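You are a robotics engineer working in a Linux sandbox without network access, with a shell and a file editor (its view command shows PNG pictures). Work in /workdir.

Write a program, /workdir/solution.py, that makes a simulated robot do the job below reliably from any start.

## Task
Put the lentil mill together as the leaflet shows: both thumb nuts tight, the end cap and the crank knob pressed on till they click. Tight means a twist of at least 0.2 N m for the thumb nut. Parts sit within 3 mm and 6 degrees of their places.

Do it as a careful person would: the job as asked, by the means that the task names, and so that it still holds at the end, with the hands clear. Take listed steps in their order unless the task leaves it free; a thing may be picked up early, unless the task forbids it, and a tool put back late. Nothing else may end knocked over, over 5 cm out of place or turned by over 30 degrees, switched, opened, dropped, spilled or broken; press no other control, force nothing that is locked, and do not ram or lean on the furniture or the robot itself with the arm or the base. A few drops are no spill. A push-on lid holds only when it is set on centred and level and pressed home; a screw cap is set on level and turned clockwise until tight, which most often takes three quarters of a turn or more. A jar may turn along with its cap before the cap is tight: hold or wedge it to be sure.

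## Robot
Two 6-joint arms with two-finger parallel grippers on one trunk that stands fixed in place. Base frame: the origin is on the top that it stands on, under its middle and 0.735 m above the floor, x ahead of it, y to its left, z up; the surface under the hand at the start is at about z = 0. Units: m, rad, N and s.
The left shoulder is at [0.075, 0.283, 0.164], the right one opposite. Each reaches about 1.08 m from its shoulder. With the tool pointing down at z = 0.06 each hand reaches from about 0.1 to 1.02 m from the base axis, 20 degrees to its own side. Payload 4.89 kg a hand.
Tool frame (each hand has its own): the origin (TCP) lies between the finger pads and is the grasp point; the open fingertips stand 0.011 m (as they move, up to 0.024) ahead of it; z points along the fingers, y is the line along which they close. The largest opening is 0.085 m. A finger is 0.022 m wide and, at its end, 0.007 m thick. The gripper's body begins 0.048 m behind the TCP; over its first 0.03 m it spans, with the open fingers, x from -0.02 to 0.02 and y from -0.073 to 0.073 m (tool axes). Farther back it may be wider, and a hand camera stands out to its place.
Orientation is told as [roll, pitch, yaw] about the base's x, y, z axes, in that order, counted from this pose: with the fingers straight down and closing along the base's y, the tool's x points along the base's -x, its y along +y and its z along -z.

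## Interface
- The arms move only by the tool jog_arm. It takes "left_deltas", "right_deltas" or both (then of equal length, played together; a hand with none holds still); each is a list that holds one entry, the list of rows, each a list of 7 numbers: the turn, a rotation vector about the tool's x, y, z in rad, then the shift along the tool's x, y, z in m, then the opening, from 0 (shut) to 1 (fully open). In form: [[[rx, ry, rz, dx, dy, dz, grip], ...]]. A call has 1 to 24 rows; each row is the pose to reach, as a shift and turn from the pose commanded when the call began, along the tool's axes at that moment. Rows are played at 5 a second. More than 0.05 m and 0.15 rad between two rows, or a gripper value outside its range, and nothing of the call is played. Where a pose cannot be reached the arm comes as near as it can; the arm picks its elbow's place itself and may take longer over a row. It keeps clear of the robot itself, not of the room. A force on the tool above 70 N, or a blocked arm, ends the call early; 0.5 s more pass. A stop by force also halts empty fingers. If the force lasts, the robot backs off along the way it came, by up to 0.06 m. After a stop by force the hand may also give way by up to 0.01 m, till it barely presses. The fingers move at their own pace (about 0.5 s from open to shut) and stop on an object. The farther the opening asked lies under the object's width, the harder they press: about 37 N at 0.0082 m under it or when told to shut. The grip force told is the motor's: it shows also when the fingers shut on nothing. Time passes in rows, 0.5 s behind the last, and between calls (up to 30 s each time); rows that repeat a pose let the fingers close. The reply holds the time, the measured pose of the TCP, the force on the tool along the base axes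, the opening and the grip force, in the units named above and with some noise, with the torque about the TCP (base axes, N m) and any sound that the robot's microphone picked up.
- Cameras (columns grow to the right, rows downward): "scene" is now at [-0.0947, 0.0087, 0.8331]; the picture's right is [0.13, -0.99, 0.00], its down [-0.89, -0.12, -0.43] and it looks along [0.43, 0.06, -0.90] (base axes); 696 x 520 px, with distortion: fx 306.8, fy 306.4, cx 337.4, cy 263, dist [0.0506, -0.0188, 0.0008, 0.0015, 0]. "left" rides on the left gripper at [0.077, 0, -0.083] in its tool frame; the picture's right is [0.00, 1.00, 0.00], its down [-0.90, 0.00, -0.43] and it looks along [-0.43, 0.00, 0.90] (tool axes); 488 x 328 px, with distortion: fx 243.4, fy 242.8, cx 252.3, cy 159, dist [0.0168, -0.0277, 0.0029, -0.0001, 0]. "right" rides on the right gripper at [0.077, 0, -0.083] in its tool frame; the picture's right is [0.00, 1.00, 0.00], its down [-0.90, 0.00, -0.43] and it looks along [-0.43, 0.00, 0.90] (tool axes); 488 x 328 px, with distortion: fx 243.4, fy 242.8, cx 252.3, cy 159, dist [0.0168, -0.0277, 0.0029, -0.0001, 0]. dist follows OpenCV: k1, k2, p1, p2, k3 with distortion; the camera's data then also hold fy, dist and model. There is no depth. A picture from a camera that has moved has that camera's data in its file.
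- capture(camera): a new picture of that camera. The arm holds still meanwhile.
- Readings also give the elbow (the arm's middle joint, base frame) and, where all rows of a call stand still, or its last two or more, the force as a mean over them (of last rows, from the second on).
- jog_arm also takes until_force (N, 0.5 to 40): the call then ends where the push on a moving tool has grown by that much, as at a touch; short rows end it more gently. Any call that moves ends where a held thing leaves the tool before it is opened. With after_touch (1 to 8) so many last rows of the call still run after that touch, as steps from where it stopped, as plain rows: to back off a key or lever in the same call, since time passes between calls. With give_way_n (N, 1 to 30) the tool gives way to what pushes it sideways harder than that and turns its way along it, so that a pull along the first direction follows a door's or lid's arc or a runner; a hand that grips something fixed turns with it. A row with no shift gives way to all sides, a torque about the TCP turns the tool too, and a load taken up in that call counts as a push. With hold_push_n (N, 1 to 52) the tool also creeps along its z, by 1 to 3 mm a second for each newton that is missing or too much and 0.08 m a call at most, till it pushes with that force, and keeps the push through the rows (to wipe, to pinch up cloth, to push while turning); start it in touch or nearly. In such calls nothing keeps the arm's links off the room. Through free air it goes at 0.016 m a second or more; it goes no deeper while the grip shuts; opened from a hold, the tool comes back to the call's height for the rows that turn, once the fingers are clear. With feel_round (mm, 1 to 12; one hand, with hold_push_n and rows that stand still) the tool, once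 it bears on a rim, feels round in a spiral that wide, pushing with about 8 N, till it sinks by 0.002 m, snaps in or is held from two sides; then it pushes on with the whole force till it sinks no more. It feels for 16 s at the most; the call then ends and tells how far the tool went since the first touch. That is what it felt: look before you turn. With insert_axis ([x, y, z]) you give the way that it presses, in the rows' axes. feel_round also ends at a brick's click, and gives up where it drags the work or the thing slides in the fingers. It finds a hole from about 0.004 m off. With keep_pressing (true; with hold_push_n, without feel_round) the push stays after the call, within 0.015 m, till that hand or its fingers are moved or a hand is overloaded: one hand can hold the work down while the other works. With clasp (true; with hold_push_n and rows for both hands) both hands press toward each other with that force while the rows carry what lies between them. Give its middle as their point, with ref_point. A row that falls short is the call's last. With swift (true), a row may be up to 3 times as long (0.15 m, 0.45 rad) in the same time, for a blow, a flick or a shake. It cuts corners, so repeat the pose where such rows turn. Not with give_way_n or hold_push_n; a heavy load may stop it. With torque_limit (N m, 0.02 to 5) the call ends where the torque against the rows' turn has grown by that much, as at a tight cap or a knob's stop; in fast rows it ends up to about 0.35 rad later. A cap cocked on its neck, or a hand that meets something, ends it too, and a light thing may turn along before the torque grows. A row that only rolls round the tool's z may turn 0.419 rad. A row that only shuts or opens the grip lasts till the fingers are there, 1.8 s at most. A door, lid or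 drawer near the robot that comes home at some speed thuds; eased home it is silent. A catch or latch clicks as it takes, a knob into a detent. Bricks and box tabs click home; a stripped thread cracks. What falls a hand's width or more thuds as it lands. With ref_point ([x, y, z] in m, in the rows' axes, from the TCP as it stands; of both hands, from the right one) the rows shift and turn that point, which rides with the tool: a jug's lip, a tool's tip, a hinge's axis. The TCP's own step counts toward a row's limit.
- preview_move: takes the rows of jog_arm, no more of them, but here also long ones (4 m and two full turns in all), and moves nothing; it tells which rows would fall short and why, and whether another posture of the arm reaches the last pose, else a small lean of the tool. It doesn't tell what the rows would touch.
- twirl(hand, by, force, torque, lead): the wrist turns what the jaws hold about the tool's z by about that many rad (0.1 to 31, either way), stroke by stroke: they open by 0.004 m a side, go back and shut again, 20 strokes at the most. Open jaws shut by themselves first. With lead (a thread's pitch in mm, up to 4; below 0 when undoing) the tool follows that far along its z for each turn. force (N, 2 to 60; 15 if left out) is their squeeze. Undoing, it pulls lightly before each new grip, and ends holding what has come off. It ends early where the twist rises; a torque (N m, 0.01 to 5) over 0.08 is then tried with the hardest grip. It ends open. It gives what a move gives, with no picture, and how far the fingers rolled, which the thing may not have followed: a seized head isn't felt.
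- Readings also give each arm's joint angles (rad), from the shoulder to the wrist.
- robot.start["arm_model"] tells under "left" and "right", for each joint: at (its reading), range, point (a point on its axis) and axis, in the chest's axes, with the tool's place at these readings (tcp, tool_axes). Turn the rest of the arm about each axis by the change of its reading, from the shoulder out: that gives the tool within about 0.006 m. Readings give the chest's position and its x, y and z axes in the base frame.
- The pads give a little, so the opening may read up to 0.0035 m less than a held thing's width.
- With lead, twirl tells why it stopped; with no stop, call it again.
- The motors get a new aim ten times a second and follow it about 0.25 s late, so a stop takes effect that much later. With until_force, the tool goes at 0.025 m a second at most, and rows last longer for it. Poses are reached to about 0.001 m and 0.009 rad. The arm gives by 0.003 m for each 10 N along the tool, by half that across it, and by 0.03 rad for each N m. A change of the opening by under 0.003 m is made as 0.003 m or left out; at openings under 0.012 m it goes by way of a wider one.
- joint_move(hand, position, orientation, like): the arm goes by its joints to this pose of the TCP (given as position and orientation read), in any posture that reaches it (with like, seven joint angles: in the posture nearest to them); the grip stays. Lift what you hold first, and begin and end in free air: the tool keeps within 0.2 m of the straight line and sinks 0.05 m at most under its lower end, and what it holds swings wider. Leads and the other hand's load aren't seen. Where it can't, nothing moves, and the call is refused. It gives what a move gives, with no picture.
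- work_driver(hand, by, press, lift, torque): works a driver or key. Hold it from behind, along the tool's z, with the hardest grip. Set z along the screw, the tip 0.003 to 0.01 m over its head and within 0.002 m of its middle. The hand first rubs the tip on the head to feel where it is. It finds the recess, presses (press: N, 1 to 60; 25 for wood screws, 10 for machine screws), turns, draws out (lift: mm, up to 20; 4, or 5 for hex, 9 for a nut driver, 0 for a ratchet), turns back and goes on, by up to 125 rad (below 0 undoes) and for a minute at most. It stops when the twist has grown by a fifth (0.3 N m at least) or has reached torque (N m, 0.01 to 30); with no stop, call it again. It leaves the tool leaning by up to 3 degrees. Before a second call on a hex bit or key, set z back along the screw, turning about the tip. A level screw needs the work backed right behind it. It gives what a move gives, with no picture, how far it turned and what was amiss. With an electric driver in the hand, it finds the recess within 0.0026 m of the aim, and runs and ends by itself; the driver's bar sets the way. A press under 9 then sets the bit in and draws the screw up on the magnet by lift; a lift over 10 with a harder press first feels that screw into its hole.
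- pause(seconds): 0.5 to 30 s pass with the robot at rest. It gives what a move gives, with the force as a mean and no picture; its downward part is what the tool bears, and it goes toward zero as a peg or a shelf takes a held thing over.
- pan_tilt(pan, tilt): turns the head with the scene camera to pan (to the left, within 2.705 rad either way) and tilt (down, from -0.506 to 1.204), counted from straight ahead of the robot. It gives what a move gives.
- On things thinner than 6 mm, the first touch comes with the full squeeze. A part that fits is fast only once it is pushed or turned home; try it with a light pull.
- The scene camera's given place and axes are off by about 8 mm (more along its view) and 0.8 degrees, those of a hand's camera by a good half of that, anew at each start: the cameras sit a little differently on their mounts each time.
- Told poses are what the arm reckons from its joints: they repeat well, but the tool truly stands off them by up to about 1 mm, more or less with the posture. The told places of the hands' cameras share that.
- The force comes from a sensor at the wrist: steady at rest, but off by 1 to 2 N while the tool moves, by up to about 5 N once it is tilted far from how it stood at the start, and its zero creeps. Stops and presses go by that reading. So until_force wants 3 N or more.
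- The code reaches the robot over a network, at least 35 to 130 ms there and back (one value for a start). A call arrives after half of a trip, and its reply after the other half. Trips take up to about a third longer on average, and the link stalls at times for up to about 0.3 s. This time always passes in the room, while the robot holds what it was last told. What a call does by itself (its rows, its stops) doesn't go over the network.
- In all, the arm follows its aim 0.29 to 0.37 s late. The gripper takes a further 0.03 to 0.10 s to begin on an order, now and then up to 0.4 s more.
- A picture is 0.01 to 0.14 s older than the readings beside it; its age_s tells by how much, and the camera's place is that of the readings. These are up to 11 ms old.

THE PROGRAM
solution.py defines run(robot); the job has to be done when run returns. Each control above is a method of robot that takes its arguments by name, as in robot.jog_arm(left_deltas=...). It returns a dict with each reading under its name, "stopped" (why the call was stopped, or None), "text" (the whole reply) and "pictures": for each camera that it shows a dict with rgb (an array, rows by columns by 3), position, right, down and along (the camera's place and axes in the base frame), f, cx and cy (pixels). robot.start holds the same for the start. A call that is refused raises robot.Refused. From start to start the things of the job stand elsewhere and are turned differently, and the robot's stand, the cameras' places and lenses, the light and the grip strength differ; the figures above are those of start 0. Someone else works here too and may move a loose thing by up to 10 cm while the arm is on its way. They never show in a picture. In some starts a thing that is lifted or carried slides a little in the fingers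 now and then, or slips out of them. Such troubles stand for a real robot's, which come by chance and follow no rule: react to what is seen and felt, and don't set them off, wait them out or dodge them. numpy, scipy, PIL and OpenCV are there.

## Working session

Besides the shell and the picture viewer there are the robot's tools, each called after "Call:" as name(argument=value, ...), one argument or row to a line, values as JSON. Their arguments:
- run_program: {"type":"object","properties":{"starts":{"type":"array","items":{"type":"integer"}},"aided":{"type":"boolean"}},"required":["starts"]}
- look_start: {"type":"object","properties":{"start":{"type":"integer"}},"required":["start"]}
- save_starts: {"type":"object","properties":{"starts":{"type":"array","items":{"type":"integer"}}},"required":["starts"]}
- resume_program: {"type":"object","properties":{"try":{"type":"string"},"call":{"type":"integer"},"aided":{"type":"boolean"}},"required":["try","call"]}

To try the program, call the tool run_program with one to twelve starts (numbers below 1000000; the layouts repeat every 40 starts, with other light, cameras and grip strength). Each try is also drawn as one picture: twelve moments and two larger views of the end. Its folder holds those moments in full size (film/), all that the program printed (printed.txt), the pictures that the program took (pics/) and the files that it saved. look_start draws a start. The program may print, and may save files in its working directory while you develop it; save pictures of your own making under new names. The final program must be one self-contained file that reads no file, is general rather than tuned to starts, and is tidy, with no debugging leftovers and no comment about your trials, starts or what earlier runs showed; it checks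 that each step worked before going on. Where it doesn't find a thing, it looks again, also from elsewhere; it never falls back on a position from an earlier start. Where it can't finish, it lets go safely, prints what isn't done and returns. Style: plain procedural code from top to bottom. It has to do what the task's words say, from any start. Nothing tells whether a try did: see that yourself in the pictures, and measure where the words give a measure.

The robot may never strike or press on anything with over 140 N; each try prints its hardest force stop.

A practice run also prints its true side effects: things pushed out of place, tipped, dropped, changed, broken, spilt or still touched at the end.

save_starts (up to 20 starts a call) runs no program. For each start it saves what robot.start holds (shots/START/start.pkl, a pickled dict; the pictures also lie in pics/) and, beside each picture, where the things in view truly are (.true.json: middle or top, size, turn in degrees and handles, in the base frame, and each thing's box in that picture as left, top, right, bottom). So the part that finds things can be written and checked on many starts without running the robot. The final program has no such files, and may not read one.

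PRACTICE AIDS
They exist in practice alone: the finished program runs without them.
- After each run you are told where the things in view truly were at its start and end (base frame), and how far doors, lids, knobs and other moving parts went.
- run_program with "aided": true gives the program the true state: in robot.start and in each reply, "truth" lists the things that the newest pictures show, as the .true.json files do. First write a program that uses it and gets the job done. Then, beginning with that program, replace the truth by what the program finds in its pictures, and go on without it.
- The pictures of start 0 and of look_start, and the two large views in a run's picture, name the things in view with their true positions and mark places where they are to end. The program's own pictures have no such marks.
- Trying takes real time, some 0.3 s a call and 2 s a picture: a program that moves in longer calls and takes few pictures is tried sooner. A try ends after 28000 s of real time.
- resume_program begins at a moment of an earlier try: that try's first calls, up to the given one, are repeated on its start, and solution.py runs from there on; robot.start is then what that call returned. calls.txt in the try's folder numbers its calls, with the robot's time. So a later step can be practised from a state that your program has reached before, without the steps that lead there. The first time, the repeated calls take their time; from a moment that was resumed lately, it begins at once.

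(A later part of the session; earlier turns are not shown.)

```bash
cd /workdir && cat dev/30_move.py dev/45_look.py dev/46_find.py
```

```text
# ---------------------------------------------------------------------------------------------
# Moving
# ---------------------------------------------------------------------------------------------

def other_hand(hand):
    return "left" if hand == "right" else "right"


def tool_pose(hand):
    pose = shift(*now.reading[hand + "_position"])
    pose[:3, :3] = Rotation.from_euler("xyz", now.reading[hand + "_orientation"]).as_matrix()
    return pose @ DOWN


def joint_angles(hand):
    return np.delete(now.reading[hand + "_joint angles"], 2)


def record(reply):
    now.reading.update(reply)
    now.heard += str(reply.get("heard") or "")
    for hand, load in now.load.items():
        if load:
            now.things[load.name] = tool_pose(hand) @ load.in_hand
    return reply


def force_on(hand):
    return np.array(now.reading[hand + "_force"])


def deltas(hand, steps):
    return {hand + "_deltas": [[[*map(float, step), now.opening[hand] / FULL_OPENING] for step in steps]]}


def play(hand, steps, **options):
    """Plays steps from the commanded pose, kept in now.aim; tells whether an asked limit ended them."""
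    way = [now.aim[hand] @ nudge(step) for step in [np.zeros(6), *steps]]
    stopped = record(now.robot.jog_arm(**deltas(hand, steps), **options))["stopped"]
    now.aim[hand] = tool_pose(hand) if stopped else way[-1]
    now.parked.discard(hand)
    if stopped and not (options and any(word in stopped for word in ("asked", "torque", "twist"))):
        if "blocked" in stopped:
            retreat(hand, way)
        raise Failed(f"the {hand} arm stopped: {stopped}")
    return bool(stopped)


def retreat(hand, way):
    """Takes a blocked arm a little back along the way that it came."""
    now.bumps += 1
    reached = np.argmin([np.linalg.norm(pose - now.aim[hand]) for pose in way])
    back = straight(now.aim[hand], way[max(0, reached - 2)], 0.015)[1:25]
    record(now.robot.jog_arm(**deltas(hand, [step_between(now.aim[hand], pose) for pose in back])))
    now.aim[hand] = tool_pose(hand)


def jog(hand, poses, **options):
    return play(hand, [step_between(now.aim[hand], pose) for pose in poses], **options)


def set_grip(hand, opening):
    now.opening[hand] = opening
    jog(hand, [now.aim[hand]])


def feel_to(hand, goal, force, pace=0.002):
    """Goes straight towards a pose, by pace a row, and tells whether a push stopped the hand."""
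    path = straight(now.aim[hand], goal, pace)[1:]
    return any(jog(hand, part, until_force=force) for part in np.array_split(path, math.ceil(len(path) / 24)))


def follow(hand, path, speed=1.0):
    """Moves along a finely spaced path, starting and stopping softly."""
    now.trail[hand] = path
    steps = np.array([step_between(a, b) for a, b in zip(path, path[1:])])
    joint_steps = np.abs(np.diff(joints_for(hand, path)[0], axis=0)).max(axis=1)
    cost = np.max([np.linalg.norm(steps[:, 3:], axis=1) / 0.04, np.linalg.norm(steps[:, :3], axis=1) / 0.12,
                   np.minimum(joint_steps, 0.3) / 0.2], axis=0) / speed
    clock = np.r_[0, np.cumsum(cost + 1e-9)]
    legs = math.ceil(clock[-1] / 19)
    for leg in range(legs):
        span = clock[-1] / legs
        count = math.ceil(span) + 2
        pace = np.minimum(1, np.minimum(np.arange(1, count + 1), np.arange(count, 0, -1)) / 2.0)
        moments = span * (leg + np.cumsum(pace) / pace.sum())
        where = np.interp(moments, clock, np.arange(len(clock)))
        whole = np.minimum(where.astype(int), len(steps) - 1)
        poses = [path[k] @ nudge(steps[k] * share) for k, share in zip(whole, where - whole)]
        jog(hand, poses + poses[-1:])
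    for _ in range(2):
        error = step_between(now.aim[hand], tool_pose(hand))
        if np.linalg.norm(error[3:]) < 0.008:
            now.aim[hand] = now.aim[hand] @ nudge(0.3 * error)
            return
        log("late", error * 1000, force_on(hand), joint_angles(hand))
        record(now.robot.pause(seconds=0.5))
    now.aim[hand] = tool_pose(hand)
    raise Failed(f"the {hand} arm fell short")


def go_straight(hand, goal, speed=1.0):
    follow(hand, straight(now.aim[hand], goal), speed)


def by_joints(hand, start, end):
    """The tool's poses while all joints run evenly from one pose to the other."""
    first, last = joints_for(hand, np.array([start, end]))[0]
    count = max(1, math.ceil(np.abs(last - first).max() / 0.035))
    return link_frames(hand, np.linspace(first, last, count + 1))[-1]


def raised(pose, height):
    return shift(z=max(0.0, height - pose[2, 3])) @ pose


def routes(hand, start, goal):
    """Ways from start to goal, the plain ones first."""
    yield straight(start, goal)
    yield by_joints(hand, start, goal)
    for back in (0.0, 0.04):
        leave, arrive = start @ shift(z=-back), goal @ shift(z=-back)
        for height in (0.08, 0.13, 0.18, 0.23, 0.28, 0.34):
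            up, over = raised(leave, height), raised(arrive, height)
            for middle in (by_joints(hand, up, over), straight(up, over)):
                yield np.concatenate([straight(start, leave), straight(leave, up), middle,
                                      straight(over, arrive), straight(arrive, goal)])
    if hand in now.trail:
        back = now.trail[hand][::-1]
        yield np.concatenate([straight(start, back[0]), back, by_joints(hand, back[-1], goal)])
    chance = np.random.default_rng(0)
    for _ in range(120):
        leave, arrive = [raised(pose @ shift(z=-chance.uniform(0, 0.08)), chance.uniform(0.03, 0.3))
                         for pose in (start, goal)]
        joints = joints_for(hand, np.array([leave, arrive]))[0]
        mix = chance.uniform(0, 1, 6)
        via = link_frames(hand, (mix * joints[0] + (1 - mix) * joints[1] + chance.normal(0, 0.3, 6))[None])[-1][0]
        via = raised(via, 0.15)
        yield np.concatenate([straight(start, leave), by_joints(hand, leave, via), by_joints(hand, via, arrive),
                              straight(arrive, goal)])


def is_clear(hand, path, ends, room):
    """Whether a path leaves the hand this much room; near its ends it need only be as clear as they are."""
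    joints, fits = joints_for(hand, path)
    steps = np.abs(np.diff(joints, axis=0)).max(axis=1)
    way = np.r_[0, np.cumsum(steps)][:, None]
    if not fits[way[:, 0] > 0.15].all() or steps.max() > 0.3:
        return False
    need = np.minimum(ends[0] + 0.08 * np.maximum(0, way - 0.1), ends[1] + 0.08 * np.maximum(0, way[-1] - way - 0.1))
    path, need = path[fits], np.minimum(need - 0.002, [room, room / 2 - 0.001])[fits]
    return all((gaps_at(hand, path[k::5]) >= need[k::5]).all() for k in (0, 2, 4, 1, 3) if k < len(path))


def robot_agrees(hand, path):
    """Whether the robot's own guard lets the arm follow a path."""
    steps = [np.zeros(6)]
    for pose in path[np.linspace(0, len(path) - 1, 25)[1:].round().astype(int)]:
        step = step_between(now.aim[hand], pose)
        if np.linalg.norm(step[:3] - steps[-1][:3]) > math.pi:
            step[:3] -= 2 * math.pi * unit(step[:3])
        steps.append(step)
    try:
        return "fall short" not in now.robot.preview_move(**deltas(hand, steps[1:]))["text"]
    except now.robot.Refused:
        return False


def way_to(hand, goal, rooms=(0.018, 0.007, 0.002)):
    """A path to the pose that touches nothing, with as much room as can be had, or None.

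    After each bump another one is taken.
    """
    start = tool_pose(hand)
    ends = gaps_at(hand, np.array([start, goal]))
    ends[0, 1] = max(ends[0, 1], -0.03)
    if ends[1].min() < 0:
        return None
    clear = (path for room in rooms for path in routes(hand, start, goal) if is_clear(hand, path, ends, room))
    doubtful = []
    for path in itertools.islice(clear, now.bumps % 4, 7):
        if arm_gap(hand, path).min() > 0.015 or robot_agrees(hand, path):
            return path
        doubtful.append(path)
    return max(doubtful, key=lambda path: arm_gap(hand, path).mean(), default=None)


def travel(hand, *goals):
    """Takes the hand to the first of the poses to which there is a clear way."""
    for goal in goals:
        if (path := way_to(hand, goal)) is not None:
            return follow(hand, path, 0.8 if now.load[hand] else 1.0)
    raise Failed(f"there is no clear way for the {hand} arm")


def park(hand):
    """Raises an arm high above its shoulder, where it hides nothing and is in nobody's way."""
    if hand not in now.parked:
        travel(hand, *link_frames(hand, PARKED)[-1])
        now.parked.add(hand)


def clear_hands():
    for hand in sorted(HANDS, key=lambda hand: -abs(tool_pose(hand)[1, 3])):
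        park(hand)


def hands_for(point):
    """Gives the hands in turn, each once the other is out of its way.

    One whose camera sees comes first, and else the nearer one; on every third try it is the other way round.
    """
    hands = sorted(HANDS if point[1] > now.table_middle / 2 else HANDS[::-1], key=lambda hand: hand in now.blind)
    for hand in hands[::-1] if now.attempt % 3 == 2 else hands:
        park(other_hand(hand))
        yield hand


# ---------------------------------------------------------------------------------------------
# Looking with the hand cameras
# ---------------------------------------------------------------------------------------------

def view_poses(point, azimuths, tilt, distance):
    """Tool poses whose camera looks at a point, leaning back from straight down by tilt."""
    return (shift(*point) @ turn("z", azimuths) @ turn("y", -tilt) @ DOWN @ shift(z=-distance)
            @ turn("z", math.pi / 2) @ inverse(CAMERA))


def look_at(hand, point, distances, tilts, cost_of=None, skip=(), opening=FULL_OPENING):
    """A picture of a point from a free place that is quick to get to and costs little, or None."""
    if hand in now.blind:
        return None
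    poses = np.concatenate([view_poses(point, np.radians(np.arange(0, 360, 15)), tilt, distance)
                            for distance in distances for tilt in tilts])
    eyes, skip = (poses @ CAMERA)[:, :3, 3], [*skip, *things_at([point], -0.002)]
    joints, fits = joints_for(hand, poses)
    cost = 0.3 * np.abs(joints - joint_angles(hand)).max(axis=1) + 3 * np.linalg.norm(eyes - point, axis=1)
    cost += whim(len(cost)) + (cost_of(unit(eyes - point), joints) if cost_of else 0)
    usable = (pose for pose in poses[np.argsort(np.where(fits, cost, np.inf))[:fits.sum()]]
              if not behind_things(np.array([point]), (pose @ CAMERA)[:3, 3], skip)[0]
              and is_free(hand, pose) and hand_gap(pose[None], opening)[0] > 0.012)
    for pose in itertools.islice(usable, 5):
        if (path := way_to(hand, pose)) is not None:
            try:
                follow(hand, path)
            except Failed:
                continue
            if now.opening[hand] != opening:
                set_grip(hand, opening)
            return take_view(hand)
    return None


def look(point, *options, **named):
    """A picture of a point, taken by whichever hand can."""
    for hand in hands_for(point):
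        if view := look_at(hand, point, *options, **named):
            return view
    raise Failed("neither camera can get a view")


def overview(hand, point):
    """A picture of the table round a point, from as nearly straight above as can be, or None."""
    return look_at(hand, point, [0.32, 0.35, 0.42], [0, 0.3, 0.6],
                   lambda ways, joints: abs(joints[:, 5]) - 40 * ways[:, 2], skip=list(now.things), opening=0.0)


def apart_from(views, point):
    """A cost for viewing directions that is high near those of the given views."""
    taken = [unit(view.told[:3, 3] - point) for view in views]
    return lambda directions, _: sum(8 * np.maximum(0, directions @ other - 0.8) for other in taken)


def calibrate(views):
    """Finds how the cameras sit on their mounts, together with the pose of the body."""
    shape, pose, mounts = MODELS["body"], now.things["body"], dict(now.mount)

    def mounted(values):
        return {camera: mount @ nudge(values[6 * k + 6:]) for k, (camera, mount) in enumerate(mounts.items())}

    def sightings(values):
        body, mount = moved(shape, pose, values[:6]), mounted(values)
        return [(view, "body", inverse(view.told @ mount[view.camera]) @ body) for view in views]

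    errors = {camera: np.array([0.008, 0.008, 0.008, 0.004, 0.004, 0.008]) * (1 if camera in HANDS else 1.6)
              for camera in mounts}
    spread = np.concatenate([[1e-4, 1e-4, 0.03, 0.02, 0.02, 3e-4], *errors.values()])
    values, share = fit_edges(sightings, spread, (40, 20, 10, 6, 4, 3, 2, 1.5))
    now.things["body"], now.mount = moved(shape, pose, values[:6]), mounted(values)
    return share


def body_views(hand):
    """Pictures of the body with the wrist turned well apart."""
    top = apply(now.things["body"], [0, 0, 0.06])
    views = [look_at(hand, top, [distance, distance + 0.025, distance + 0.05], [tilt - 0.15, tilt],
                     lambda _, joints: 2 * np.abs(joints[:, 5] - spin), skip=["body", *now.seated])
             for spin, tilt, distance in ((-1.6, 0.3, 0.22), (0, 0.75, 0.25), (1.6, 0.3, 0.22))]
    return [view for view in views if view]


def nearest_rest(name, pose):
    """The pose into which a part would topple from this one, turned about its middle."""
    shape = model_of(name)
    ups = np.concatenate([alike(name, rest)[:, 2, :3] for rest in shape.rests]) @ pose[:3, :3].T
    fall = Rotation.align_vectors([[0, 0, 1]], [ups[ups[:, 2].argmax()]])[0].as_rotvec()
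    return moved(shape, pose, [*fall, 0, 0, 0])


def settled(name, pose, views):
    """The pose of a loose part in the views, set down level if it rests on the table or a board."""
    pose, share = refine(name, pose, views, [0.1, 0.1, 0.1, 0.003, 0.003, 0.003])
    shape, level = model_of(name), nearest_rest(name, pose)
    if np.linalg.norm(step_between(pose, level)[:3]) < 0.0035 / shape.radius:
        low = apply(level, shape.corners)[:, 2].min()
        floors = [shift(z=floor + 0.0003 - low) @ level for floor in sorted((0, BOARD_TOP), key=lambda z: abs(z - low))]
        level = min(floors, key=lambda trial: round(abs(hovering(name, trial)), 3))
        level, level_share = refine(name, level, views, [0.002, 0.002, 0.1, 0.002, 0.002, 0.0003], (4, 3, 2, 1.5))
        if level_share > share - (0.12 if abs(level[2, 2]) > 0.999 else 0.04):
            return level, level_share
    return pose, share


# ---------------------------------------------------------------------------------------------
# Finding loose parts
# ---------------------------------------------------------------------------------------------

# How readily a part that has not been dropped lies other than upright, where that is more than for the rest.
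TOPPLES = {"knob": 1.0, "sleeve": 0.9, "nut": 0.9, "cap": 0.9}


def shown_share(name, pose, view):
    """How much of a part's outline nothing hides in a view."""
    shape, local = model_of(name), inverse(camera_pose(view)) @ pose
    part, whole = (drawn(view, shape, local, numbers)[2].sum()
                   for numbers in (outline(view, name, local), facing(shape, inverse(local)[:3, 3])))
    return part / (whole + 1e-9)


def outline_share(name, pose, views):
    """How much of a part's outline shows as edges.

    The direction in which least of it does counts as much as all the rest, or any long edge would pass for a part.
    """
    ways = turn("z", np.arange(32) * math.pi / 32)[:, :2, 0]
    shares, sizes = [(0.0, 0.0)], [1e-9]
    for view in views:
        local = inverse(camera_pose(view)) @ pose
        if len(shown := outline(view, name, local)) >= 8:
            pixels, normals, lengths = drawn(view, model_of(name), local, shown)
            edges, clear = find_edges(view, pixels, normals, 1.5)
            hits = clear * np.exp(-((edges - pixels) ** 2).sum(axis=1))
            weights = np.minimum(lengths, 6)[:, None] * (normals @ ways.T) ** 2
            shares.append(((hits @ weights).sum() / weights.sum(), (hits @ weights / (weights.sum(axis=0) + 1)).min()))
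            sizes.append(weights.sum())
    return math.sqrt(np.average(shares, axis=0, weights=sizes).prod() / (0.6 if name == "spindle" else 0.85))


def colour_share(name, pose, views):
    """How much of what shows of a part at this pose has its colour."""
    points, colours = apply(pose, model_of(name).inside), []
    kind = "ring" if name == "spindle" and abs(pose[2, 2]) > 0.4 else kind_of(name)
    for view in views:
        camera = camera_pose(view)
        seen = points[shows(view, points) & ~behind_things(points, camera[:3, 3], [name])]
        column, row = to_pixels(view, apply(inverse(camera), seen)).round().astype(int).T
        colours += list(colour_map(view, kind)[row, column])
    return np.mean(colours) if colours else 0.0


def likeness(name, pose, views):
    """How well a loose part at this pose agrees with the views and with how it can lie, from 0 to 1."""
    points, standing = apply(pose, model_of(name).inside), name == "spindle" and abs(pose[2, 2]) > 0.4
    likely = math.exp(-(max(0, abs(hovering(name, pose)) - 0.002) / 0.008) ** 2)
    likely *= min(1, sum(shown_share(name, pose, view) for view in views) / 0.7) ** 2
    if set(things_at(points, 0.003)) - {name, "holder", *boards()} or not on_table(points.mean(axis=0)):
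        likely *= 0.4
    if alike(name, pose)[:, 2, 2].max() < 0.7:
        likely *= TOPPLES.get(kind_of(name), 0.95 if name in now.dropped else 0.7)
    if standing and "holder" in now.things and name not in now.dropped:
        likely *= 1 if lean(pose) < 0.2 and np.linalg.norm((pose - now.things["holder"])[:2, 3]) < 0.01 else 0.5
    if any(is_same(kind_of(name), pose, other, 0.01) for missed, other in now.missed if missed == name):
        likely *= 0.6
    return likely * merit(outline_share(name, pose, views), colour_share(name, pose, views))


def fit_from(name, pose, views, reaches=(6, 4, 3, 2, 2, 1.5)):
    """Refines a guess at the pose of a loose part and gives it with its likeness."""
    views = [view for view in views if shows(view, apply(pose, model_of(name).inside)).any()]
    pose, _ = refine(name, pose, views, [0.15, 0.15, 0.15, 0.005, 0.005, 0.003], reaches)
    return pose, likeness(name, pose, views)


def grounded(name, pose, view):
    """The poses, on the table and on a board, at which a part looks in a view as at this one; the likelier first."""
    ray = camera_pose(view)[:3, 3] - apply(pose, model_of(name).middle)
    low = apply(pose, model_of(name).corners)[:, 2].min()
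    return sorted((shift(*ray * (floor - low) / ray[2]) @ pose for floor in (0, BOARD_TOP)),
                  key=lambda trial: abs(hovering(name, trial)))


def upended(name, pose):
    return pose @ shift(z=2 * model_of(name).middle[2]) @ turn("x", math.pi)


def crossed(name, poses, views):
    """Gives poses at which a part looks in each of two views much as at the pose given for that view."""
    shape, eyes = model_of(name), np.array([camera_pose(view)[:3, 3] for view in views])
    middles = np.array([apply(pose, shape.middle) for pose in poses])
    rays = unit(middles - eyes)
    normals = unit(np.cross(rays, [pose[:3, 2] for pose in poses]))
    weights = np.array([1.001 * np.eye(3) - np.outer(ray, ray) + 9 * np.outer(normal, normal)
                        for ray, normal in zip(rays, normals)])
    middle = np.linalg.solve(weights.sum(axis=0), np.einsum("kij,kj->i", weights, middles))
    yield from (shift(*middle - own) @ pose for own, pose in zip(middles, poses))
    if shape.symmetry >= 6:
        aim = Rotation.align_vectors([unit(np.cross(*normals) + 1e-6)], [poses[0][:3, 2]])[0].as_rotvec()
        aimed = moved(shape, poses[0], [*aim, *middle - middles[0]])
        for along in np.arange(-3, 4) * 0.008 if name == "spindle" else [0]:
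            yield from (pose @ shift(z=along) for pose in (aimed, upended(name, aimed)))


def polished(name, pose, score, views):
    """Tries whether a part suits the views better when it is tilted, turned, upended or set down."""
    shape = model_of(name)
    ways = [np.array([math.cos(way), math.sin(way), 0]) for way in np.radians(range(0, 360, 60))]
    for _ in range(3):
        resting = grounded(name, nearest_rest(name, pose), views[-1])
        trials = [*resting, *grounded(name, pose, views[-1]), *[shift(*0.005 * way) @ resting[0] for way in ways]]
        trials += [moved(shape, pose, [*0.25 * way, 0, 0, 0]) for way in ways]
        if shape.radius > 0.03:
            trials += [pose @ shift(*0.006 * way) for way in np.vstack([np.eye(3), -np.eye(3)])]
        trials += [upended(name, pose)] * (not shape.reversible)
        trials += list(pose @ turn("z", np.radians([15, 30, 45]))) * (shape.symmetry == 6)
        if shape.symmetry == 1:
            core = max(shape.bounds, key=lambda bound: bound[1].prod())[0]
            trials += [pose @ shift(*core) @ turn(axis, math.pi) @ shift(*-core) for axis in "xyz"]
        if name == "spindle" and lean(pose) > 0.5:
            trials += [trial @ shift(z=along * 0.006) for trial in (pose, upended(name, pose))
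                       for along in (-4, -3, -2, -1, 1, 2, 3, 4)]
            trials += [moved(shape, pose, [*angle * way, *np.cross(angle * way, end * pose[:3, 2])])
                       for way in ways for angle in (0.06, 0.12) for end in (-0.06, 0.06)]
        better = max((fit_from(name, trial, views, (4, 3, 2, 1.5)) for trial in trials), key=lambda fit: fit[1])
        gain = better[1] - score
        if gain > 0:
            pose, score = better
        if gain < 0.02:
            break
    return pose, score


def ranked(fits):
    """Pairs of a pose and its score, the best first."""
    return sorted(fits, key=lambda fit: -fit[1])


def improved(name, best, trials, views):
    """The best fit so far, or a better one that comes of the trials."""
    fits = ranked(fit_from(name, pose, views) for pose in trials)
    return ranked([best, *(polished(name, *fit, views) for fit in fits[:1])])[0]


def best_fit(name, views, wanted, tipped=False, guesses=(), floor=0.0):
    """The pose at which a part suits the views best, and its likeness there.

    While the fit is poor it tries harder: a rival, what two views give together, and every tilt.
    """
    kind, shape = kind_of(name), model_of(name)
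    bearers = {name, *boards(), *["holder"] * (name == "spindle"), *["body", *now.seated] * bool(floor)}
    found = [search(kind, view, covered(view, set(now.things) - bearers), wanted, tipped, floor) for view in views]
    guesses = [*guesses, now.things["holder"]] if name == "spindle" and "holder" in now.things else list(guesses)
    for group in zip(*found):
        entries = ranked((pose if floor else grounded(name, pose, view)[0], score)
                         for view, entries in zip(views, group) for pose, score in entries)
        guesses += [pose for k, (pose, _) in enumerate(entries)
                    if not any(is_same(kind, pose, other, 0.004, 0.3) for other, _ in entries[:k])][:10]
    fits = ranked(fit_from(name, pose, views) for pose in guesses)
    best = polished(name, *fits[0], views) if fits else (None, 0.0)
    rivals = [(pose, score) for pose, score in fits
              if score > 0.2 and not any(is_same(kind, pose, other) for other in (fits[0][0], best[0]))]
    if rivals and best[1] < 0.55:
        best = ranked([best, polished(name, *rivals[0], views)])[0]
    if len(views) == 2 and 0 < best[1] < 0.5:
        singles = [[fit_from(name, pose, [view])[0] for pose, _ in ranked(upright + others)[:3]]
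                   for view, (upright, others) in zip(views, found)]
        trials = [pose for pair in itertools.product(*singles) for pose in crossed(name, pair, views)]
        best = improved(name, best, trials, views)
    if len(views) == 2 and 0.15 < best[1] < 0.45 and shape.radius < 0.04:
        tilts = turn("z", 2.4 * np.arange(100)) @ turn("y", np.arccos(np.linspace(1, -1, 100)))
        best = improved(name, best, shift(*apply(best[0], shape.middle)) @ tilts @ shift(*-shape.middle), views)
    return best


def middle_of(name):
    return apply(now.things[name], model_of(name).middle)


def on_table(point):
    return 0.0 < point[0] < BACK_WALL and abs(point[1] - now.table_middle) < TABLE_WIDTH / 2 - 0.02


def close_up(name, earlier=()):
    """A picture of a part from near by, and from another side than the earlier ones."""
    point, distances = middle_of(name), model_of(name).radius + np.array([0.14, 0.17, 0.21, 0.26])
    cost_of = apart_from(earlier, point)
    return look(point, distances, [0.3, 0.55, 0.8], lambda ways, joints: cost_of(ways, joints) + abs(ways[:, 2] - 0.8),
                skip=[name])


def whereabouts(name):
    """Gives the poses where a part may be: its last one, then what pictures of the table and the mill show."""
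    axis = now.things["body"][:2, 3]
    places = [(x, now.table_middle + y, 0) for x in (0.14, 0.31, 0.48) for y in np.arange(-0.5, 0.51, 0.2)]
    floors = {"body": 0.07, "ring": 0.097, "hopper": 0.138, "spindle": 0.16}
    places += [(*axis, floor) for bearer, floor in floors.items() if bearer in ("body", *now.seated)]
    last = middle_of(name if name in now.things else "body")
    if name in now.things and hovering(name, now.things[name]) < 0.01:
        yield now.things[name]
    for place in [(*last[:2], 0), *sorted(places, key=lambda place: np.linalg.norm(place - last))]:
        now.things.pop(name, None)
        if view := next(filter(None, (overview(hand, place) for hand in hands_for(place))), None):
            wanted = (lambda point: np.linalg.norm(point[:2] - axis) < 0.1) if place[2] else on_table
            pose, score = best_fit(name, [view], wanted, tipped=True, floor=place[2])
            log("seek", name, place[2], score, pose[:3, 3] if score else None)
            if score > 0.25:
                yield pose


def fit_near(name, views):
    """The best fit of a part near where it is thought to be, on the table or on the mill."""
    point, low = middle_of(name), apply(now.things[name], model_of(name).corners)[:, 2].min()
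    return best_fit(name, views, lambda spot: np.linalg.norm(spot - point) < 0.05, True, [now.things[name]],
                    low if low > 0.05 else 0.0)


def inspect(name):
    """Finds a loose part afresh in two close pictures, and gives them."""
    for guess in whereabouts(name):
        now.things[name], views = guess, []
        for _ in range(4):
            try:
                views = [*views[-1:], close_up(name, views[-1:])]
            except Failed:
                break
            pose, score = fit_near(name, views)
            scores = [likeness(name, pose, [view]) for view in views]
            log("inspect", name, score, *scores, step_between(now.things[name], pose) * 1000)
            if score < (0.2 if len(views) == 1 else 0.25):
                break
            now.things[name] = pose
            if len(views) == 2 and score > 0.35 and min(scores) > 0.25:
                now.things[name] = settled(name, pose, views)[0]
                return views
    raise Failed(f"the {name} is not to be found")


def move_mill(pose):
    """Notes a new pose of the body, and with it those of the parts on it."""
    for name in now.seated:
        now.things[name] = pose @ inverse(now.things["body"]) @ now.things[name]
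    now.things["body"] = pose
```

```bash
cd /workdir && cat dev/47_survey.py dev/50_grasp.py
```

```text
# ---------------------------------------------------------------------------------------------
# The first look round
# ---------------------------------------------------------------------------------------------

def floor_grid(xs, ys):
    return np.stack(np.meshgrid(xs, ys, [0.0]), axis=-1).reshape(-1, 3)


def table_middle(view, about):
    """How far to the left the table's middle lies: where most of what shows has the table's tint."""
    near = floor_grid(np.arange(-0.04, 0.15, 0.01), np.arange(-0.3, 0.3, 0.01))
    wood = np.median(tints(view, near[shows(view, near)]), axis=0)
    xs, ys = np.arange(-0.06, 0.74, 0.01), np.arange(-1.1, 1.1, 0.005)
    points = floor_grid(xs, ys)
    votes = np.where(np.abs(tints(view, points) - wood) @ [1, 1] < 0.17, 1, -0.3) * shows(view, points)
    fit = ndimage.uniform_filter1d(votes.reshape(len(ys), -1).mean(axis=1), round(TABLE_WIDTH / 0.005), mode="constant")
    return ys[np.where(np.abs(ys - about) < 0.12, fit, -1).argmax()]


def spot_body():
    """Finds the body roughly with the scene camera, and gives the picture that shows it."""
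    for pan in (None, 0.0, 0.4, -0.4):
        if pan is not None:
            record(now.robot.pan_tilt(pan=pan, tilt=1.1))
        scene, fits = take_view("scene"), [(None, 0.0)]
        for pose, _ in search("body", scene, covered(scene, []), lambda point: 0.1 < point[0] < 0.55, count=10)[0]:
            pose = shift(z=-pose[2, 3]) @ pose
            fits.append(refine("body", pose, [scene], [1e-4, 1e-4, 0.1, 0.015, 0.015, 0.002], (8, 6, 4, 3, 2)))
        pose, share = max(fits, key=lambda fit: fit[1])
        log("body", share)
        if share > 0.35:
            move_mill(pose)
            return scene
    raise Failed("the body of the mill is not to be seen")


def table_tint(views):
    """The tint of the bare table in one camera's views: the commonest one among the warm ones."""
    points = floor_grid(np.arange(0, 0.72, 0.01), now.table_middle + np.arange(-0.66, 0.66, 0.01))
    found = np.vstack([tints(view, points[shows(view, points)]) for view in views])
    warmth = found @ [1, -1]
    return np.median(found[warmth > np.percentile(warmth, 55)], axis=0)


def find_footprints(views):
    """Finds the leaflet and the two boards: rectangles where the pictures do not show the bare table."""
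    pitch = 0.004
    xs, ys = np.arange(0, 0.76, pitch), now.table_middle + np.arange(-0.68, 0.68, pitch)
    points = floor_grid(xs, ys)
    strange = np.full((len(views), len(points)), np.inf)
    for row, view in zip(strange, views):
        seen = shows(view, points)
        row[seen] = np.abs(tints(view, points[seen]) - now.tint[view.camera]).sum(axis=1)
    strange = np.sort(strange, axis=0)[np.isfinite(strange).sum(axis=0) // 2 % len(views), np.arange(len(points))]
    strange = (np.minimum(strange / 0.25 - 1, 1) * np.isfinite(strange)).reshape(len(ys), -1)
    x, y, _ = (points - [0, now.table_middle, 0]).T.reshape(3, len(ys), -1)
    around = floor_grid(*[np.arange(-65, 66) * pitch] * 2)
    for name, place, turns in (("leaflet", (x > 0.55) & (np.abs(y) < 0.25), range(-110, -69, 2)),
                               ("board 1", y > 0.15, range(0, 180, 2)), ("board 2", y < -0.15, range(0, 180, 2))):
        shape, fits = model_of(name), []
        for angle in np.radians(turns):
            outside = (np.abs(apply(turn("z", -angle), around)) - shape.bounds[0][1])[:, :2].max(axis=1)
            kernel = np.where(outside < -0.016, 0.2, -np.sign(outside) * (outside < 0.016)).reshape(131, 131)
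            scores = np.where(place, cv2.filter2D(strange, -1, kernel, borderType=cv2.BORDER_CONSTANT), -np.inf)
            fits.append((scores.max(), shift(*points[scores.argmax()]) @ turn("z", angle) @ shift(*-shape.middle[:2])))
        pose = max(fits, key=lambda fit: fit[0])[1]
        fits = [refine(name, shift(y=y) @ pose, views, [1e-4, 1e-4, 0.05, 0.01, 0.01, 3e-4], (8, 6, 4, 3, 2))
                for y in (np.arange(-3, 4) * 0.012 if name == "leaflet" else [0])]
        now.things[name] = ranked(fits)[0][0]


def find_parts(sides, views):
    """Finds the parts, the big ones first, so that they cannot be taken for small ones.

    Each is sought in the views of that side of the table where it is laid out, and then in all.
    Gives the names of those that did not show clearly.
    """
    doubtful = []
    for name in ("hopper", "drawer", "crank", "spindle", "ring", "cone", "knob", "nut 1", "nut 2", "cap", "sleeve"):
        holders = [now.things["board 1"] @ shift(x, 0, BOARD_TOP) for x in (-0.08, 0.08)] * (name == "spindle")
        side = "left" if name in ("drawer", "spindle", "cone", "ring") else "right"
        for seeing in filter(None, [sides[side], views]):
            pose, score = best_fit(name, seeing, on_table, guesses=holders)
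            if score > 0.35:
                now.things[name] = pose
                break
        log(name, score)
        if score < 0.42:
            doubtful.append(name)
        if name == "spindle" and name in now.things and lean(pose) < 0.2:
            now.things["holder"] = shift(*pose[:2, 3], BOARD_TOP)
    return doubtful


def survey():
    """Finds the room, the body, how the cameras sit, and the parts."""
    now.things, now.mount = {}, {camera: np.eye(4) for camera in (*HANDS, "scene")}
    now.table_middle = table_middle(spot_body(), now.things["body"][1, 3])
    clear_hands()
    record(now.robot.pan_tilt(pan=math.atan2(now.table_middle, 0.5), tilt=1.1))
    views, sides = [take_view("scene")], {}
    for side, sign in (("right", -1), ("left", 1)):
        hand = other_hand(side) if side in now.blind else side
        now.tag = 'survey'  # DEV
        inner, outer = now.table_middle + sign * np.array([0.13, 0.39])
        places = [(0.44, outer), (0.25, outer), (0.17, sign * 0.23), (0.25, inner), (0.44, inner)]
        sides[side] = [view for place in places if (view := overview(hand, (*place, 0)))]
        now.tag = 'body'  # DEV
        views += sides[side] + body_views(side)
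        park(hand)
    if calibrate([view for view in views if shows(view, middle_of("body"))[0]]) < 0.45:
        raise Failed("the pictures of the body do not agree")
    now.table_middle = table_middle(views[0], now.things["body"][1, 3])
    for camera in {view.camera for view in views}:
        now.tint[camera] = table_tint([view for view in views if view.camera == camera])
    find_footprints(views)
    doubtful = find_parts(sides, views[1:])
    now.surveyed = True
    for name in doubtful:
        inspect(name)


# ---------------------------------------------------------------------------------------------
# Choosing grasps
# ---------------------------------------------------------------------------------------------

APPROACH = 0.045
LIFTS = [shift(z=0.012), shift(z=0.04)]


def jaw_opening(width):
    return min(FULL_OPENING, width + 0.014)


@functools.cache
def grasps_of(kind):
    """All ways to hold a kind of part: the tool's poses in its frame, the widths, and costs.

    The cost grows as the pads cover less of the part's sides, or only with their very tips.
    """
    grasps = []
    for number, spot in enumerate(MODELS[kind].grips):
        u, v = np.meshgrid(*(np.linspace(-half, half, 15) for half in spot.half))
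        touches = np.c_[u.ravel(), np.zeros(u.size), v.ravel()]
        tip = fingertip(spot.width)
        spheres = [hand_spheres(spot.width), hand_spheres(jaw_opening(spot.width))]
        for tilt, depth, aside in itertools.product(spot.tilts, (-2, -0.5, 1, 2.5, 4, 6, 9, 13), (-7, -3.5, 0, 3.5, 7)):
            local = turn("y", math.radians(tilt)) @ DOWN @ shift(x=aside * MM, z=depth * MM - tip)
            on_pad = apply(inverse(local), touches)
            behind_tip = tip - on_pad[:, 2]
            on_pad = on_pad[(np.abs(on_pad[:, 0]) < 0.0095) & (behind_tip > 0.0005) & (behind_tip < 0.03)]
            reach = 3.5 * np.linalg.norm(on_pad.std(axis=0)) if len(on_pad) > 1 else 0
            if reach < 0.004:
                continue
            tools = spot.frames @ local
            free = np.min([thing_gap(placed(tools @ shift(x=x, z=-back), spheres[back > 0]), kind, np.eye(4))
                           for x, back in ((-0.002, 0), (0.002, 0), (0, 0.001), (0, 0.015))], axis=0) > -0.0008
            across, _, along = on_pad.mean(axis=0)
            cost = 0.012 / min(reach, 0.016) + abs(across) / 0.015 + max(0, along + 0.004 - tip) / MM + number
            grasps += [(tool, spot.width, cost) for tool in tools[free]]
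    return tuple(map(np.array, zip(*grasps)))


def clearance_cost(hand, name, poses, width, moves):
    """What it costs to close or open the hand at these poses; infinite where it does not fit.

    The empty hand comes and goes along its own axis; with the part it makes the moves.
    """
    cost, keep, least = np.full(len(poses), np.inf), np.arange(len(poses)), np.full(len(poses), 0.004)
    stations = [(np.eye(4), back, jaw_opening(width)) for back in (0, 0.015, APPROACH)]
    for move, back, opening in [(np.eye(4), 0, width), *stations, *[(move, 0, width) for move in moves]]:
        if len(keep):
            trial = move @ poses[keep] @ shift(z=-back)
            least = np.minimum(least, hand_gap(trial, opening, [name]))
            good = least > 0.0012
            if back == APPROACH or opening == width:
                spare = arm_gap(hand, trial[good], [name])
                least[good] = np.minimum(least[good], 0.0006 + spare / 4)
                good[good] = spare > 0.003
            keep, least = keep[good], least[good]
    cost[keep] = 0.001 / least - 0.25
    return cost


def posture_cost(hand, poses, width):
    """Low for a tool that points down with the wrist in mid range; infinite if it is in the table."""
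    cost, spheres = np.full(len(poses), np.inf), hand_spheres(width)
    keep = np.flatnonzero(poses[:, 2, 2] < 0.1)
    for outer in (spheres[spheres[:, 3] == 0], spheres[spheres[:, 3] > 0.005]):
        keep = keep[(poses[keep, 2, :3] @ outer[:, :3].T + poses[keep, 2, 3:] - outer[:, 3]).min(axis=1) > 0.0012]
    joints, fits = joints_for(hand, poses[keep])
    cost[keep] = 0.5 * (1 + poses[keep, 2, 2]) + 0.08 * joints[:, 5] ** 2 + 0.3 * (joints[:, 4] - math.pi / 2) ** 2
    cost[keep[~fits]] = np.inf
    return cost


def best_stance(hand, name, poses, tools, widths, moves):
    """For each grasp, the least that it costs at any of these poses of the part, and that pose."""
    least, which = np.full(len(tools), np.inf), np.zeros(len(tools), int)
    for width in np.unique(widths):
        alike_wide = np.flatnonzero(widths == width)
        for some in np.array_split(alike_wide, math.ceil(len(alike_wide) / 250)):
            rough = np.array([posture_cost(hand, pose @ tools[some], width) for pose in poses])
            for row, cost in zip(np.argsort(rough, axis=0), np.sort(rough, axis=0)):
                hopeful = cost < least[some] - 0.1
                if not hopeful.any():
                    break
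                numbers, row = some[hopeful], row[hopeful]
                cost = cost[hopeful] + clearance_cost(hand, name, poses[row] @ tools[numbers], width, moves)
                better = cost < least[numbers]
                least[numbers[better]], which[numbers[better]] = cost[better], row[better]
    return least, poses[which]


def holds_on(hand, name, pose):
    """Those grasps by which a hand can take a part up from a pose, the best ones first."""
    tools, widths, costs = grasps_of(kind_of(name))
    cost, stances = best_stance(hand, name, alike(name, pose), tools, widths, LIFTS)
    cost += costs + 2 * whim(len(cost))
    order = np.argsort(cost)[:np.isfinite(cost).sum()]
    return inverse(pose) @ stances[order] @ tools[order], widths[order], cost[order]


def choose_grasp(hand, name, holds, goals, moves):
    """The best of the holds that takes a part to one of the goals, with that goal; or None.

    The moves are changes of pose, in the base frame, that the part must be free to make from its goal.
    """
    best = None
    for first in range(0, len(holds[0]) if len(goals) else 0, 100):
        tools, widths, costs = (column[first:first + 100] for column in holds)
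        if best and best.cost < costs[0] + 0.2:
            break
        cost, stances = best_stance(hand, name, goals, tools, widths, moves)
        k = (cost + costs).argmin()
        if cost[k] + costs[k] < (best.cost if best else np.inf):
            best = SimpleNamespace(hand=hand, tool=tools[k], width=widths[k], cost=cost[k] + costs[k], goal=stances[k])
    return best
```

```bash
cd /workdir && cat dev/60_handle.py
```

```text
# ---------------------------------------------------------------------------------------------
# Picking up, setting aside and fetching
# ---------------------------------------------------------------------------------------------

def is_empty(hand):
    """Whether the fingers, told to shut, have nothing between them."""
    return now.reading[hand + "_gripper_width"] < 0.003


def back_off(hand, width):
    """Opens the fingers from a thing of this width and draws them back."""
    now.load[hand] = None
    set_grip(hand, jaw_opening(width))
    go_straight(hand, tool_pose(hand) @ shift(z=-APPROACH), 0.5)


def approach(hand, goal, width):
    """Brings the hand to just short of a grasp, with the fingers open for a part of this width."""
    if hand_gap(tool_pose(hand)[None], jaw_opening(width))[0] > 0.004:
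        set_grip(hand, jaw_opening(width))
    travel(hand, goal @ shift(z=-APPROACH))
    set_grip(hand, jaw_opening(width))


def close_in(hand, name, goal, width):
    """Moves the open fingers round a part of this width and shuts them on it."""
    go_straight(hand, goal @ shift(z=-0.03))
    if not feel_to(hand, goal, 6, 0.004):
        set_grip(hand, 0.0)
        log("grip", now.reading[hand + "_gripper_width"], now.reading[hand + "_gripper_force"])
        if abs(now.reading[hand + "_gripper_width"] + 0.0012 - width) < 0.0035:
            return
        if is_empty(hand):
            now.missed.append((name, now.things[name]))
    log("no hold", step_between(goal, tool_pose(hand)) * 1000, force_on(hand))
    back_off(hand, width)
    raise Failed(f"the fingers did not get their hold on the {name}")


def pick(name, grasp, views):
    """Takes a part up, after a last look at it from just above."""
    hand = grasp.hand
    approach(hand, now.things[name] @ grasp.tool, grasp.width)
    view = take_view(hand)
    pose, _ = settled(name, now.things[name], [*views, view])
    share = refine(name, pose, [view], [0.02, 0.02, 0.02, 0.0005, 0.0005, 0.0005], (2, 1.5))[1]
    log("pregrasp", name, hand, share, step_between(now.things[name], pose) * 1000, "tool", (pose @ grasp.tool)[:3, 2], grasp.width, grasp.cost)
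    if share < 0.2 and shows(view, apply(pose, model_of(name).inside)).mean() > 0.6:
        raise Failed(f"the {name} is no longer where it was")
    if lean(pose) > 1:
        pose = pose @ turn("z", -step_between(now.things[name], pose)[2])
    now.things[name] = pose
    close_in(hand, name, pose @ grasp.tool, grasp.width)
    now.load[hand] = SimpleNamespace(name=name, in_hand=inverse(grasp.tool), width=grasp.width, way_out=None)
    rises = [shift(z=height) @ tool_pose(hand) for height in np.arange(LIFTS[-1][2, 3], 0.17, 0.02)]
    go_straight(hand, rises[np.argmax(gaps_at(hand, np.array(rises)).min(axis=1) > -0.002)], 0.4)


def carrying(hand, pose):
    """The pose of the tool at which the part in it has this one."""
    return pose @ inverse(now.load[hand].in_hand)


def in_front_of_slot(points, margin):
    x, y, _ = apply(inverse(now.things["body"]), points).T
    return (np.abs(x) < 0.05 + margin) & (-0.19 - margin < y) & (y < 0)


def free_spots(name):
    """A few level places with much room round them, well apart, as poses."""
    reach = model_of(name).radius + 0.015
    points = floor_grid(np.arange(0.2, 0.47, 0.02), now.table_middle + np.arange(-0.42, 0.43, 0.02))
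    cost = np.where(in_front_of_slot(points, reach), np.inf, np.linalg.norm(points - middle_of(name), axis=1))
    spheres = np.c_[points + [0, 0, 0.03], np.full(len(points), 0.08)][:, None]
    room = np.full(len(points), 0.13)
    for other, pose in now.things.items():
        if other in boards():
            outside = off_edge(other, points)
            points[outside < 0, 2] = BOARD_TOP
            cost[np.abs(outside) < reach] = np.inf
        elif other != name:
            room = np.minimum(room, thing_gap(spheres, other, pose) + 0.08)
    cost += np.where(room > reach, 12 * (0.13 - room), np.inf) + np.abs(points[:, 0] - 0.34) + whim(len(points))
    spots = []
    while len(spots) < 6 and np.isfinite(cost.min()):
        spots.append(shift(*points[cost.argmin()]))
        cost[np.linalg.norm(points - spots[-1][:3, 3], axis=1) < 0.1] = np.inf
    return spots


def places_for(name, most_lean=math.inf, count=6):
    """Gives sets of poses in which a part can be left for later.

    Those nearest to upright come first, unless it has been left so again and again.
    """
    def order(stance):
        times = sum(part == name and abs(lean(stance) - angle) < 0.01 for part, angle in now.laid)
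        return lean(stance) + 2 * (times // 2)

    shape, spots = model_of(name), free_spots(name)[:count]
    stances = [stance for stance in sorted(shape.stances[name == "spindle":], key=order) if lean(stance) < most_lean]
    if name == "spindle" and "holder" in now.things:
        yield now.things["holder"] @ turn("z", np.radians(np.arange(0, 360, 15)))
    for stance, spot in itertools.product(stances, spots):
        variants = alike(name, stance)[::1 if lean(stance) > 0.1 else shape.symmetry]
        yield np.concatenate([spot @ turn("z", angle) @ variants for angle in np.radians(np.arange(0, 360, 30))])


def set_down(hand, pose):
    """Brings the part in a hand to a pose on the table and lets go of it."""
    tool = carrying(hand, pose)
    travel(hand, LIFTS[-1] @ tool)
    if not feel_to(hand, shift(z=0.008) @ tool, 3.5, 0.003):
        feel_to(hand, shift(z=-0.004) @ tool, 3, 0.0012)
    jog(hand, [shift(z=0.0006) @ now.aim[hand]])
    back_off(hand, now.load[hand].width)


def set_aside(name, views, is_handy=lambda pose: True, **limits):
    """Moves a part to a free place where it lies handy, as nearly upright as can be; tells whether it could."""
    for hand in hands_for(middle_of(name)):
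        holds = holds_on(hand, name, now.things[name])
        for goals in places_for(name, **limits):
            while grasp := choose_grasp(hand, name, holds, goals, LIFTS):
                if is_handy(grasp.goal):
                    log("aside", name, hand, grasp.goal[:3, 3], lean(now.things[name]), lean(grasp.goal))
                    pick(name, grasp, views)
                    set_down(hand, grasp.goal)
                    now.laid += [(name, lean(grasp.goal))] * (lean(grasp.goal) > 0.1)
                    return True
                goals = goals[[not is_same(kind_of(name), goal, grasp.goal, 0.1, 0.9) for goal in goals]]
    return False


def put_back(hand):
    """Gets rid of the part in a hand: on a free place if it can, else straight below."""
    load = now.load[hand]
    if load.way_out is not None:
        feel_to(hand, load.way_out, 20, 0.004)
        load.way_out = None
    hold = inverse(load.in_hand)[None], np.array([load.width]), np.zeros(1)
    for goals in places_for(load.name):
        grasp = choose_grasp(hand, load.name, hold, goals, LIFTS)
        if grasp and way_to(hand, LIFTS[-1] @ carrying(hand, grasp.goal)) is not None:
            return set_down(hand, grasp.goal)
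    feel_to(hand, shift(z=-middle_of(load.name)[2]) @ now.aim[hand], 4, 0.003)
    back_off(hand, load.width)


def push_with_fingers(name, strokes):
    """Pushes a part with the shut fingers, along the first of the strokes (start, end) that a hand can make.

    Gives the shift that the tool made from the start, or None if no stroke is possible.
    """
    for hand in hands_for(middle_of(name)):
        for start, end in strokes:
            poses = np.array([start @ shift(z=-APPROACH), *straight(start, end), end @ shift(z=-APPROACH)])
            if (hand_gap(poses[:2], 0.0).min() > 0.002 and hand_gap(poses, 0.0, [name]).min() > 0.002
                    and arm_gap(hand, poses).min() > 0.003):
                set_grip(hand, 0.0)
                travel(hand, poses[0])
                if not feel_to(hand, start, 6, 0.004):
                    feel_to(hand, end, 8, 0.003)
                made = (tool_pose(hand) - start)[:3, 3]
                go_straight(hand, shift(*0.004 * unit((start - end)[:3, 3])) @ tool_pose(hand))
                go_straight(hand, now.aim[hand] @ shift(z=-APPROACH))
                return made
    return None


def shove(name):
    """Pushes a part that cannot be gripped where it lies towards more room; tells whether it could."""
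    middle, corners = middle_of(name), apply(now.things[name], model_of(name).corners)
    aim = [*free_spots(name), now.things["body"]][0][:3, 3] - middle
    swerves, strokes = np.radians(np.arange(-160, 181, 20)), []
    for swerve in swerves[np.argsort(np.abs(swerves) + 8 * whim(len(swerves)))]:
        frame = shift(*middle[:2]) @ turn("z", math.atan2(aim[1], aim[0]) + swerve)
        swept = np.vstack([corners + length * frame[:3, 0] + [0, 0, 0.003] for length in (0.015, 0.03, 0.045)])
        if set(things_at(swept, 0.0)) <= {name}:
            rear = apply(inverse(frame), corners)[:, 0].min()
            for floor, slant, side in itertools.product((0, BOARD_TOP), (0, 0.35, -0.35, 0.7, -0.7), (-1, 1)):
                pusher = (shift(z=floor + 0.0025 + 0.011 * abs(math.sin(slant))) @ turn("z", side * math.pi / 2)
                          @ turn("y", slant) @ DOWN @ shift(z=-fingertip(0)))
                if floor + 0.005 < corners[:, 2].max():
                    strokes.append([frame @ shift(x=rear + length) @ pusher for length in (-0.016, 0.035)])
    made = push_with_fingers(name, strokes)
    if made is not None:
        log("shoved", name, made * 1000)
        now.things[name] = shift(*0.8 * made[:2]) @ now.things[name]
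    return made is not None


def loose_parts():
    return [name for name in SEATS if name in now.things and name not in now.seated]


def fetch(name, seat, moves):
    """Picks a part up in such a way that it can go to a seat, moving it or its neighbours first if need be.

    Seat and moves are told in the body's frame. Gives the hand, and the seat as the part will lie in it.
    """
    def grasp_from(pose, hand):
        body, holds = now.things["body"], holds_on(hand, name, pose)
        firm = [column[holds[1] > 0.008] for column in holds]
        return choose_grasp(hand, name, firm, alike(name, body @ seat), body @ moves @ inverse(body))

    def is_handy(pose):
        return any(grasp_from(pose, hand) for hand in HANDS)

    def can_be_raised(pose):
        holds = {hand: holds_on(hand, name, pose) for hand in HANDS}
        return any(choose_grasp(hand, name, holds[hand], goals, LIFTS)
                   for goals in places_for(name, lean(pose) - 0.3, 1) for hand in HANDS)

    for other in loose_parts():
        if other != name and hovering(other, now.things[other]) > 0.01:
            inspect(other)
    for _ in range(5):
        views = inspect(name)
        for hand in hands_for(middle_of(name)):
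            if grasp := grasp_from(now.things[name], hand):
                pick(name, grasp, views)
                return hand, inverse(now.things["body"]) @ grasp.goal
        clear_hands()
        gaps = {other: np.linalg.norm(middle_of(other) - middle_of(name)) - model_of(other).radius
                for other in loose_parts() if other not in (name, "spindle")}
        neighbours = [other for other in sorted(gaps, key=gaps.get) if gaps[other] < 0.07]
        if not (set_aside(name, views, is_handy) or set_aside(name, views, most_lean=lean(now.things[name]) - 0.3)
                or set_aside(name, views, can_be_raised, count=3)
                or any(set_aside(other, inspect(other)) for other in neighbours) or shove(name)):
            break
    raise Failed(f"there is no way to take hold of the {name}")
```

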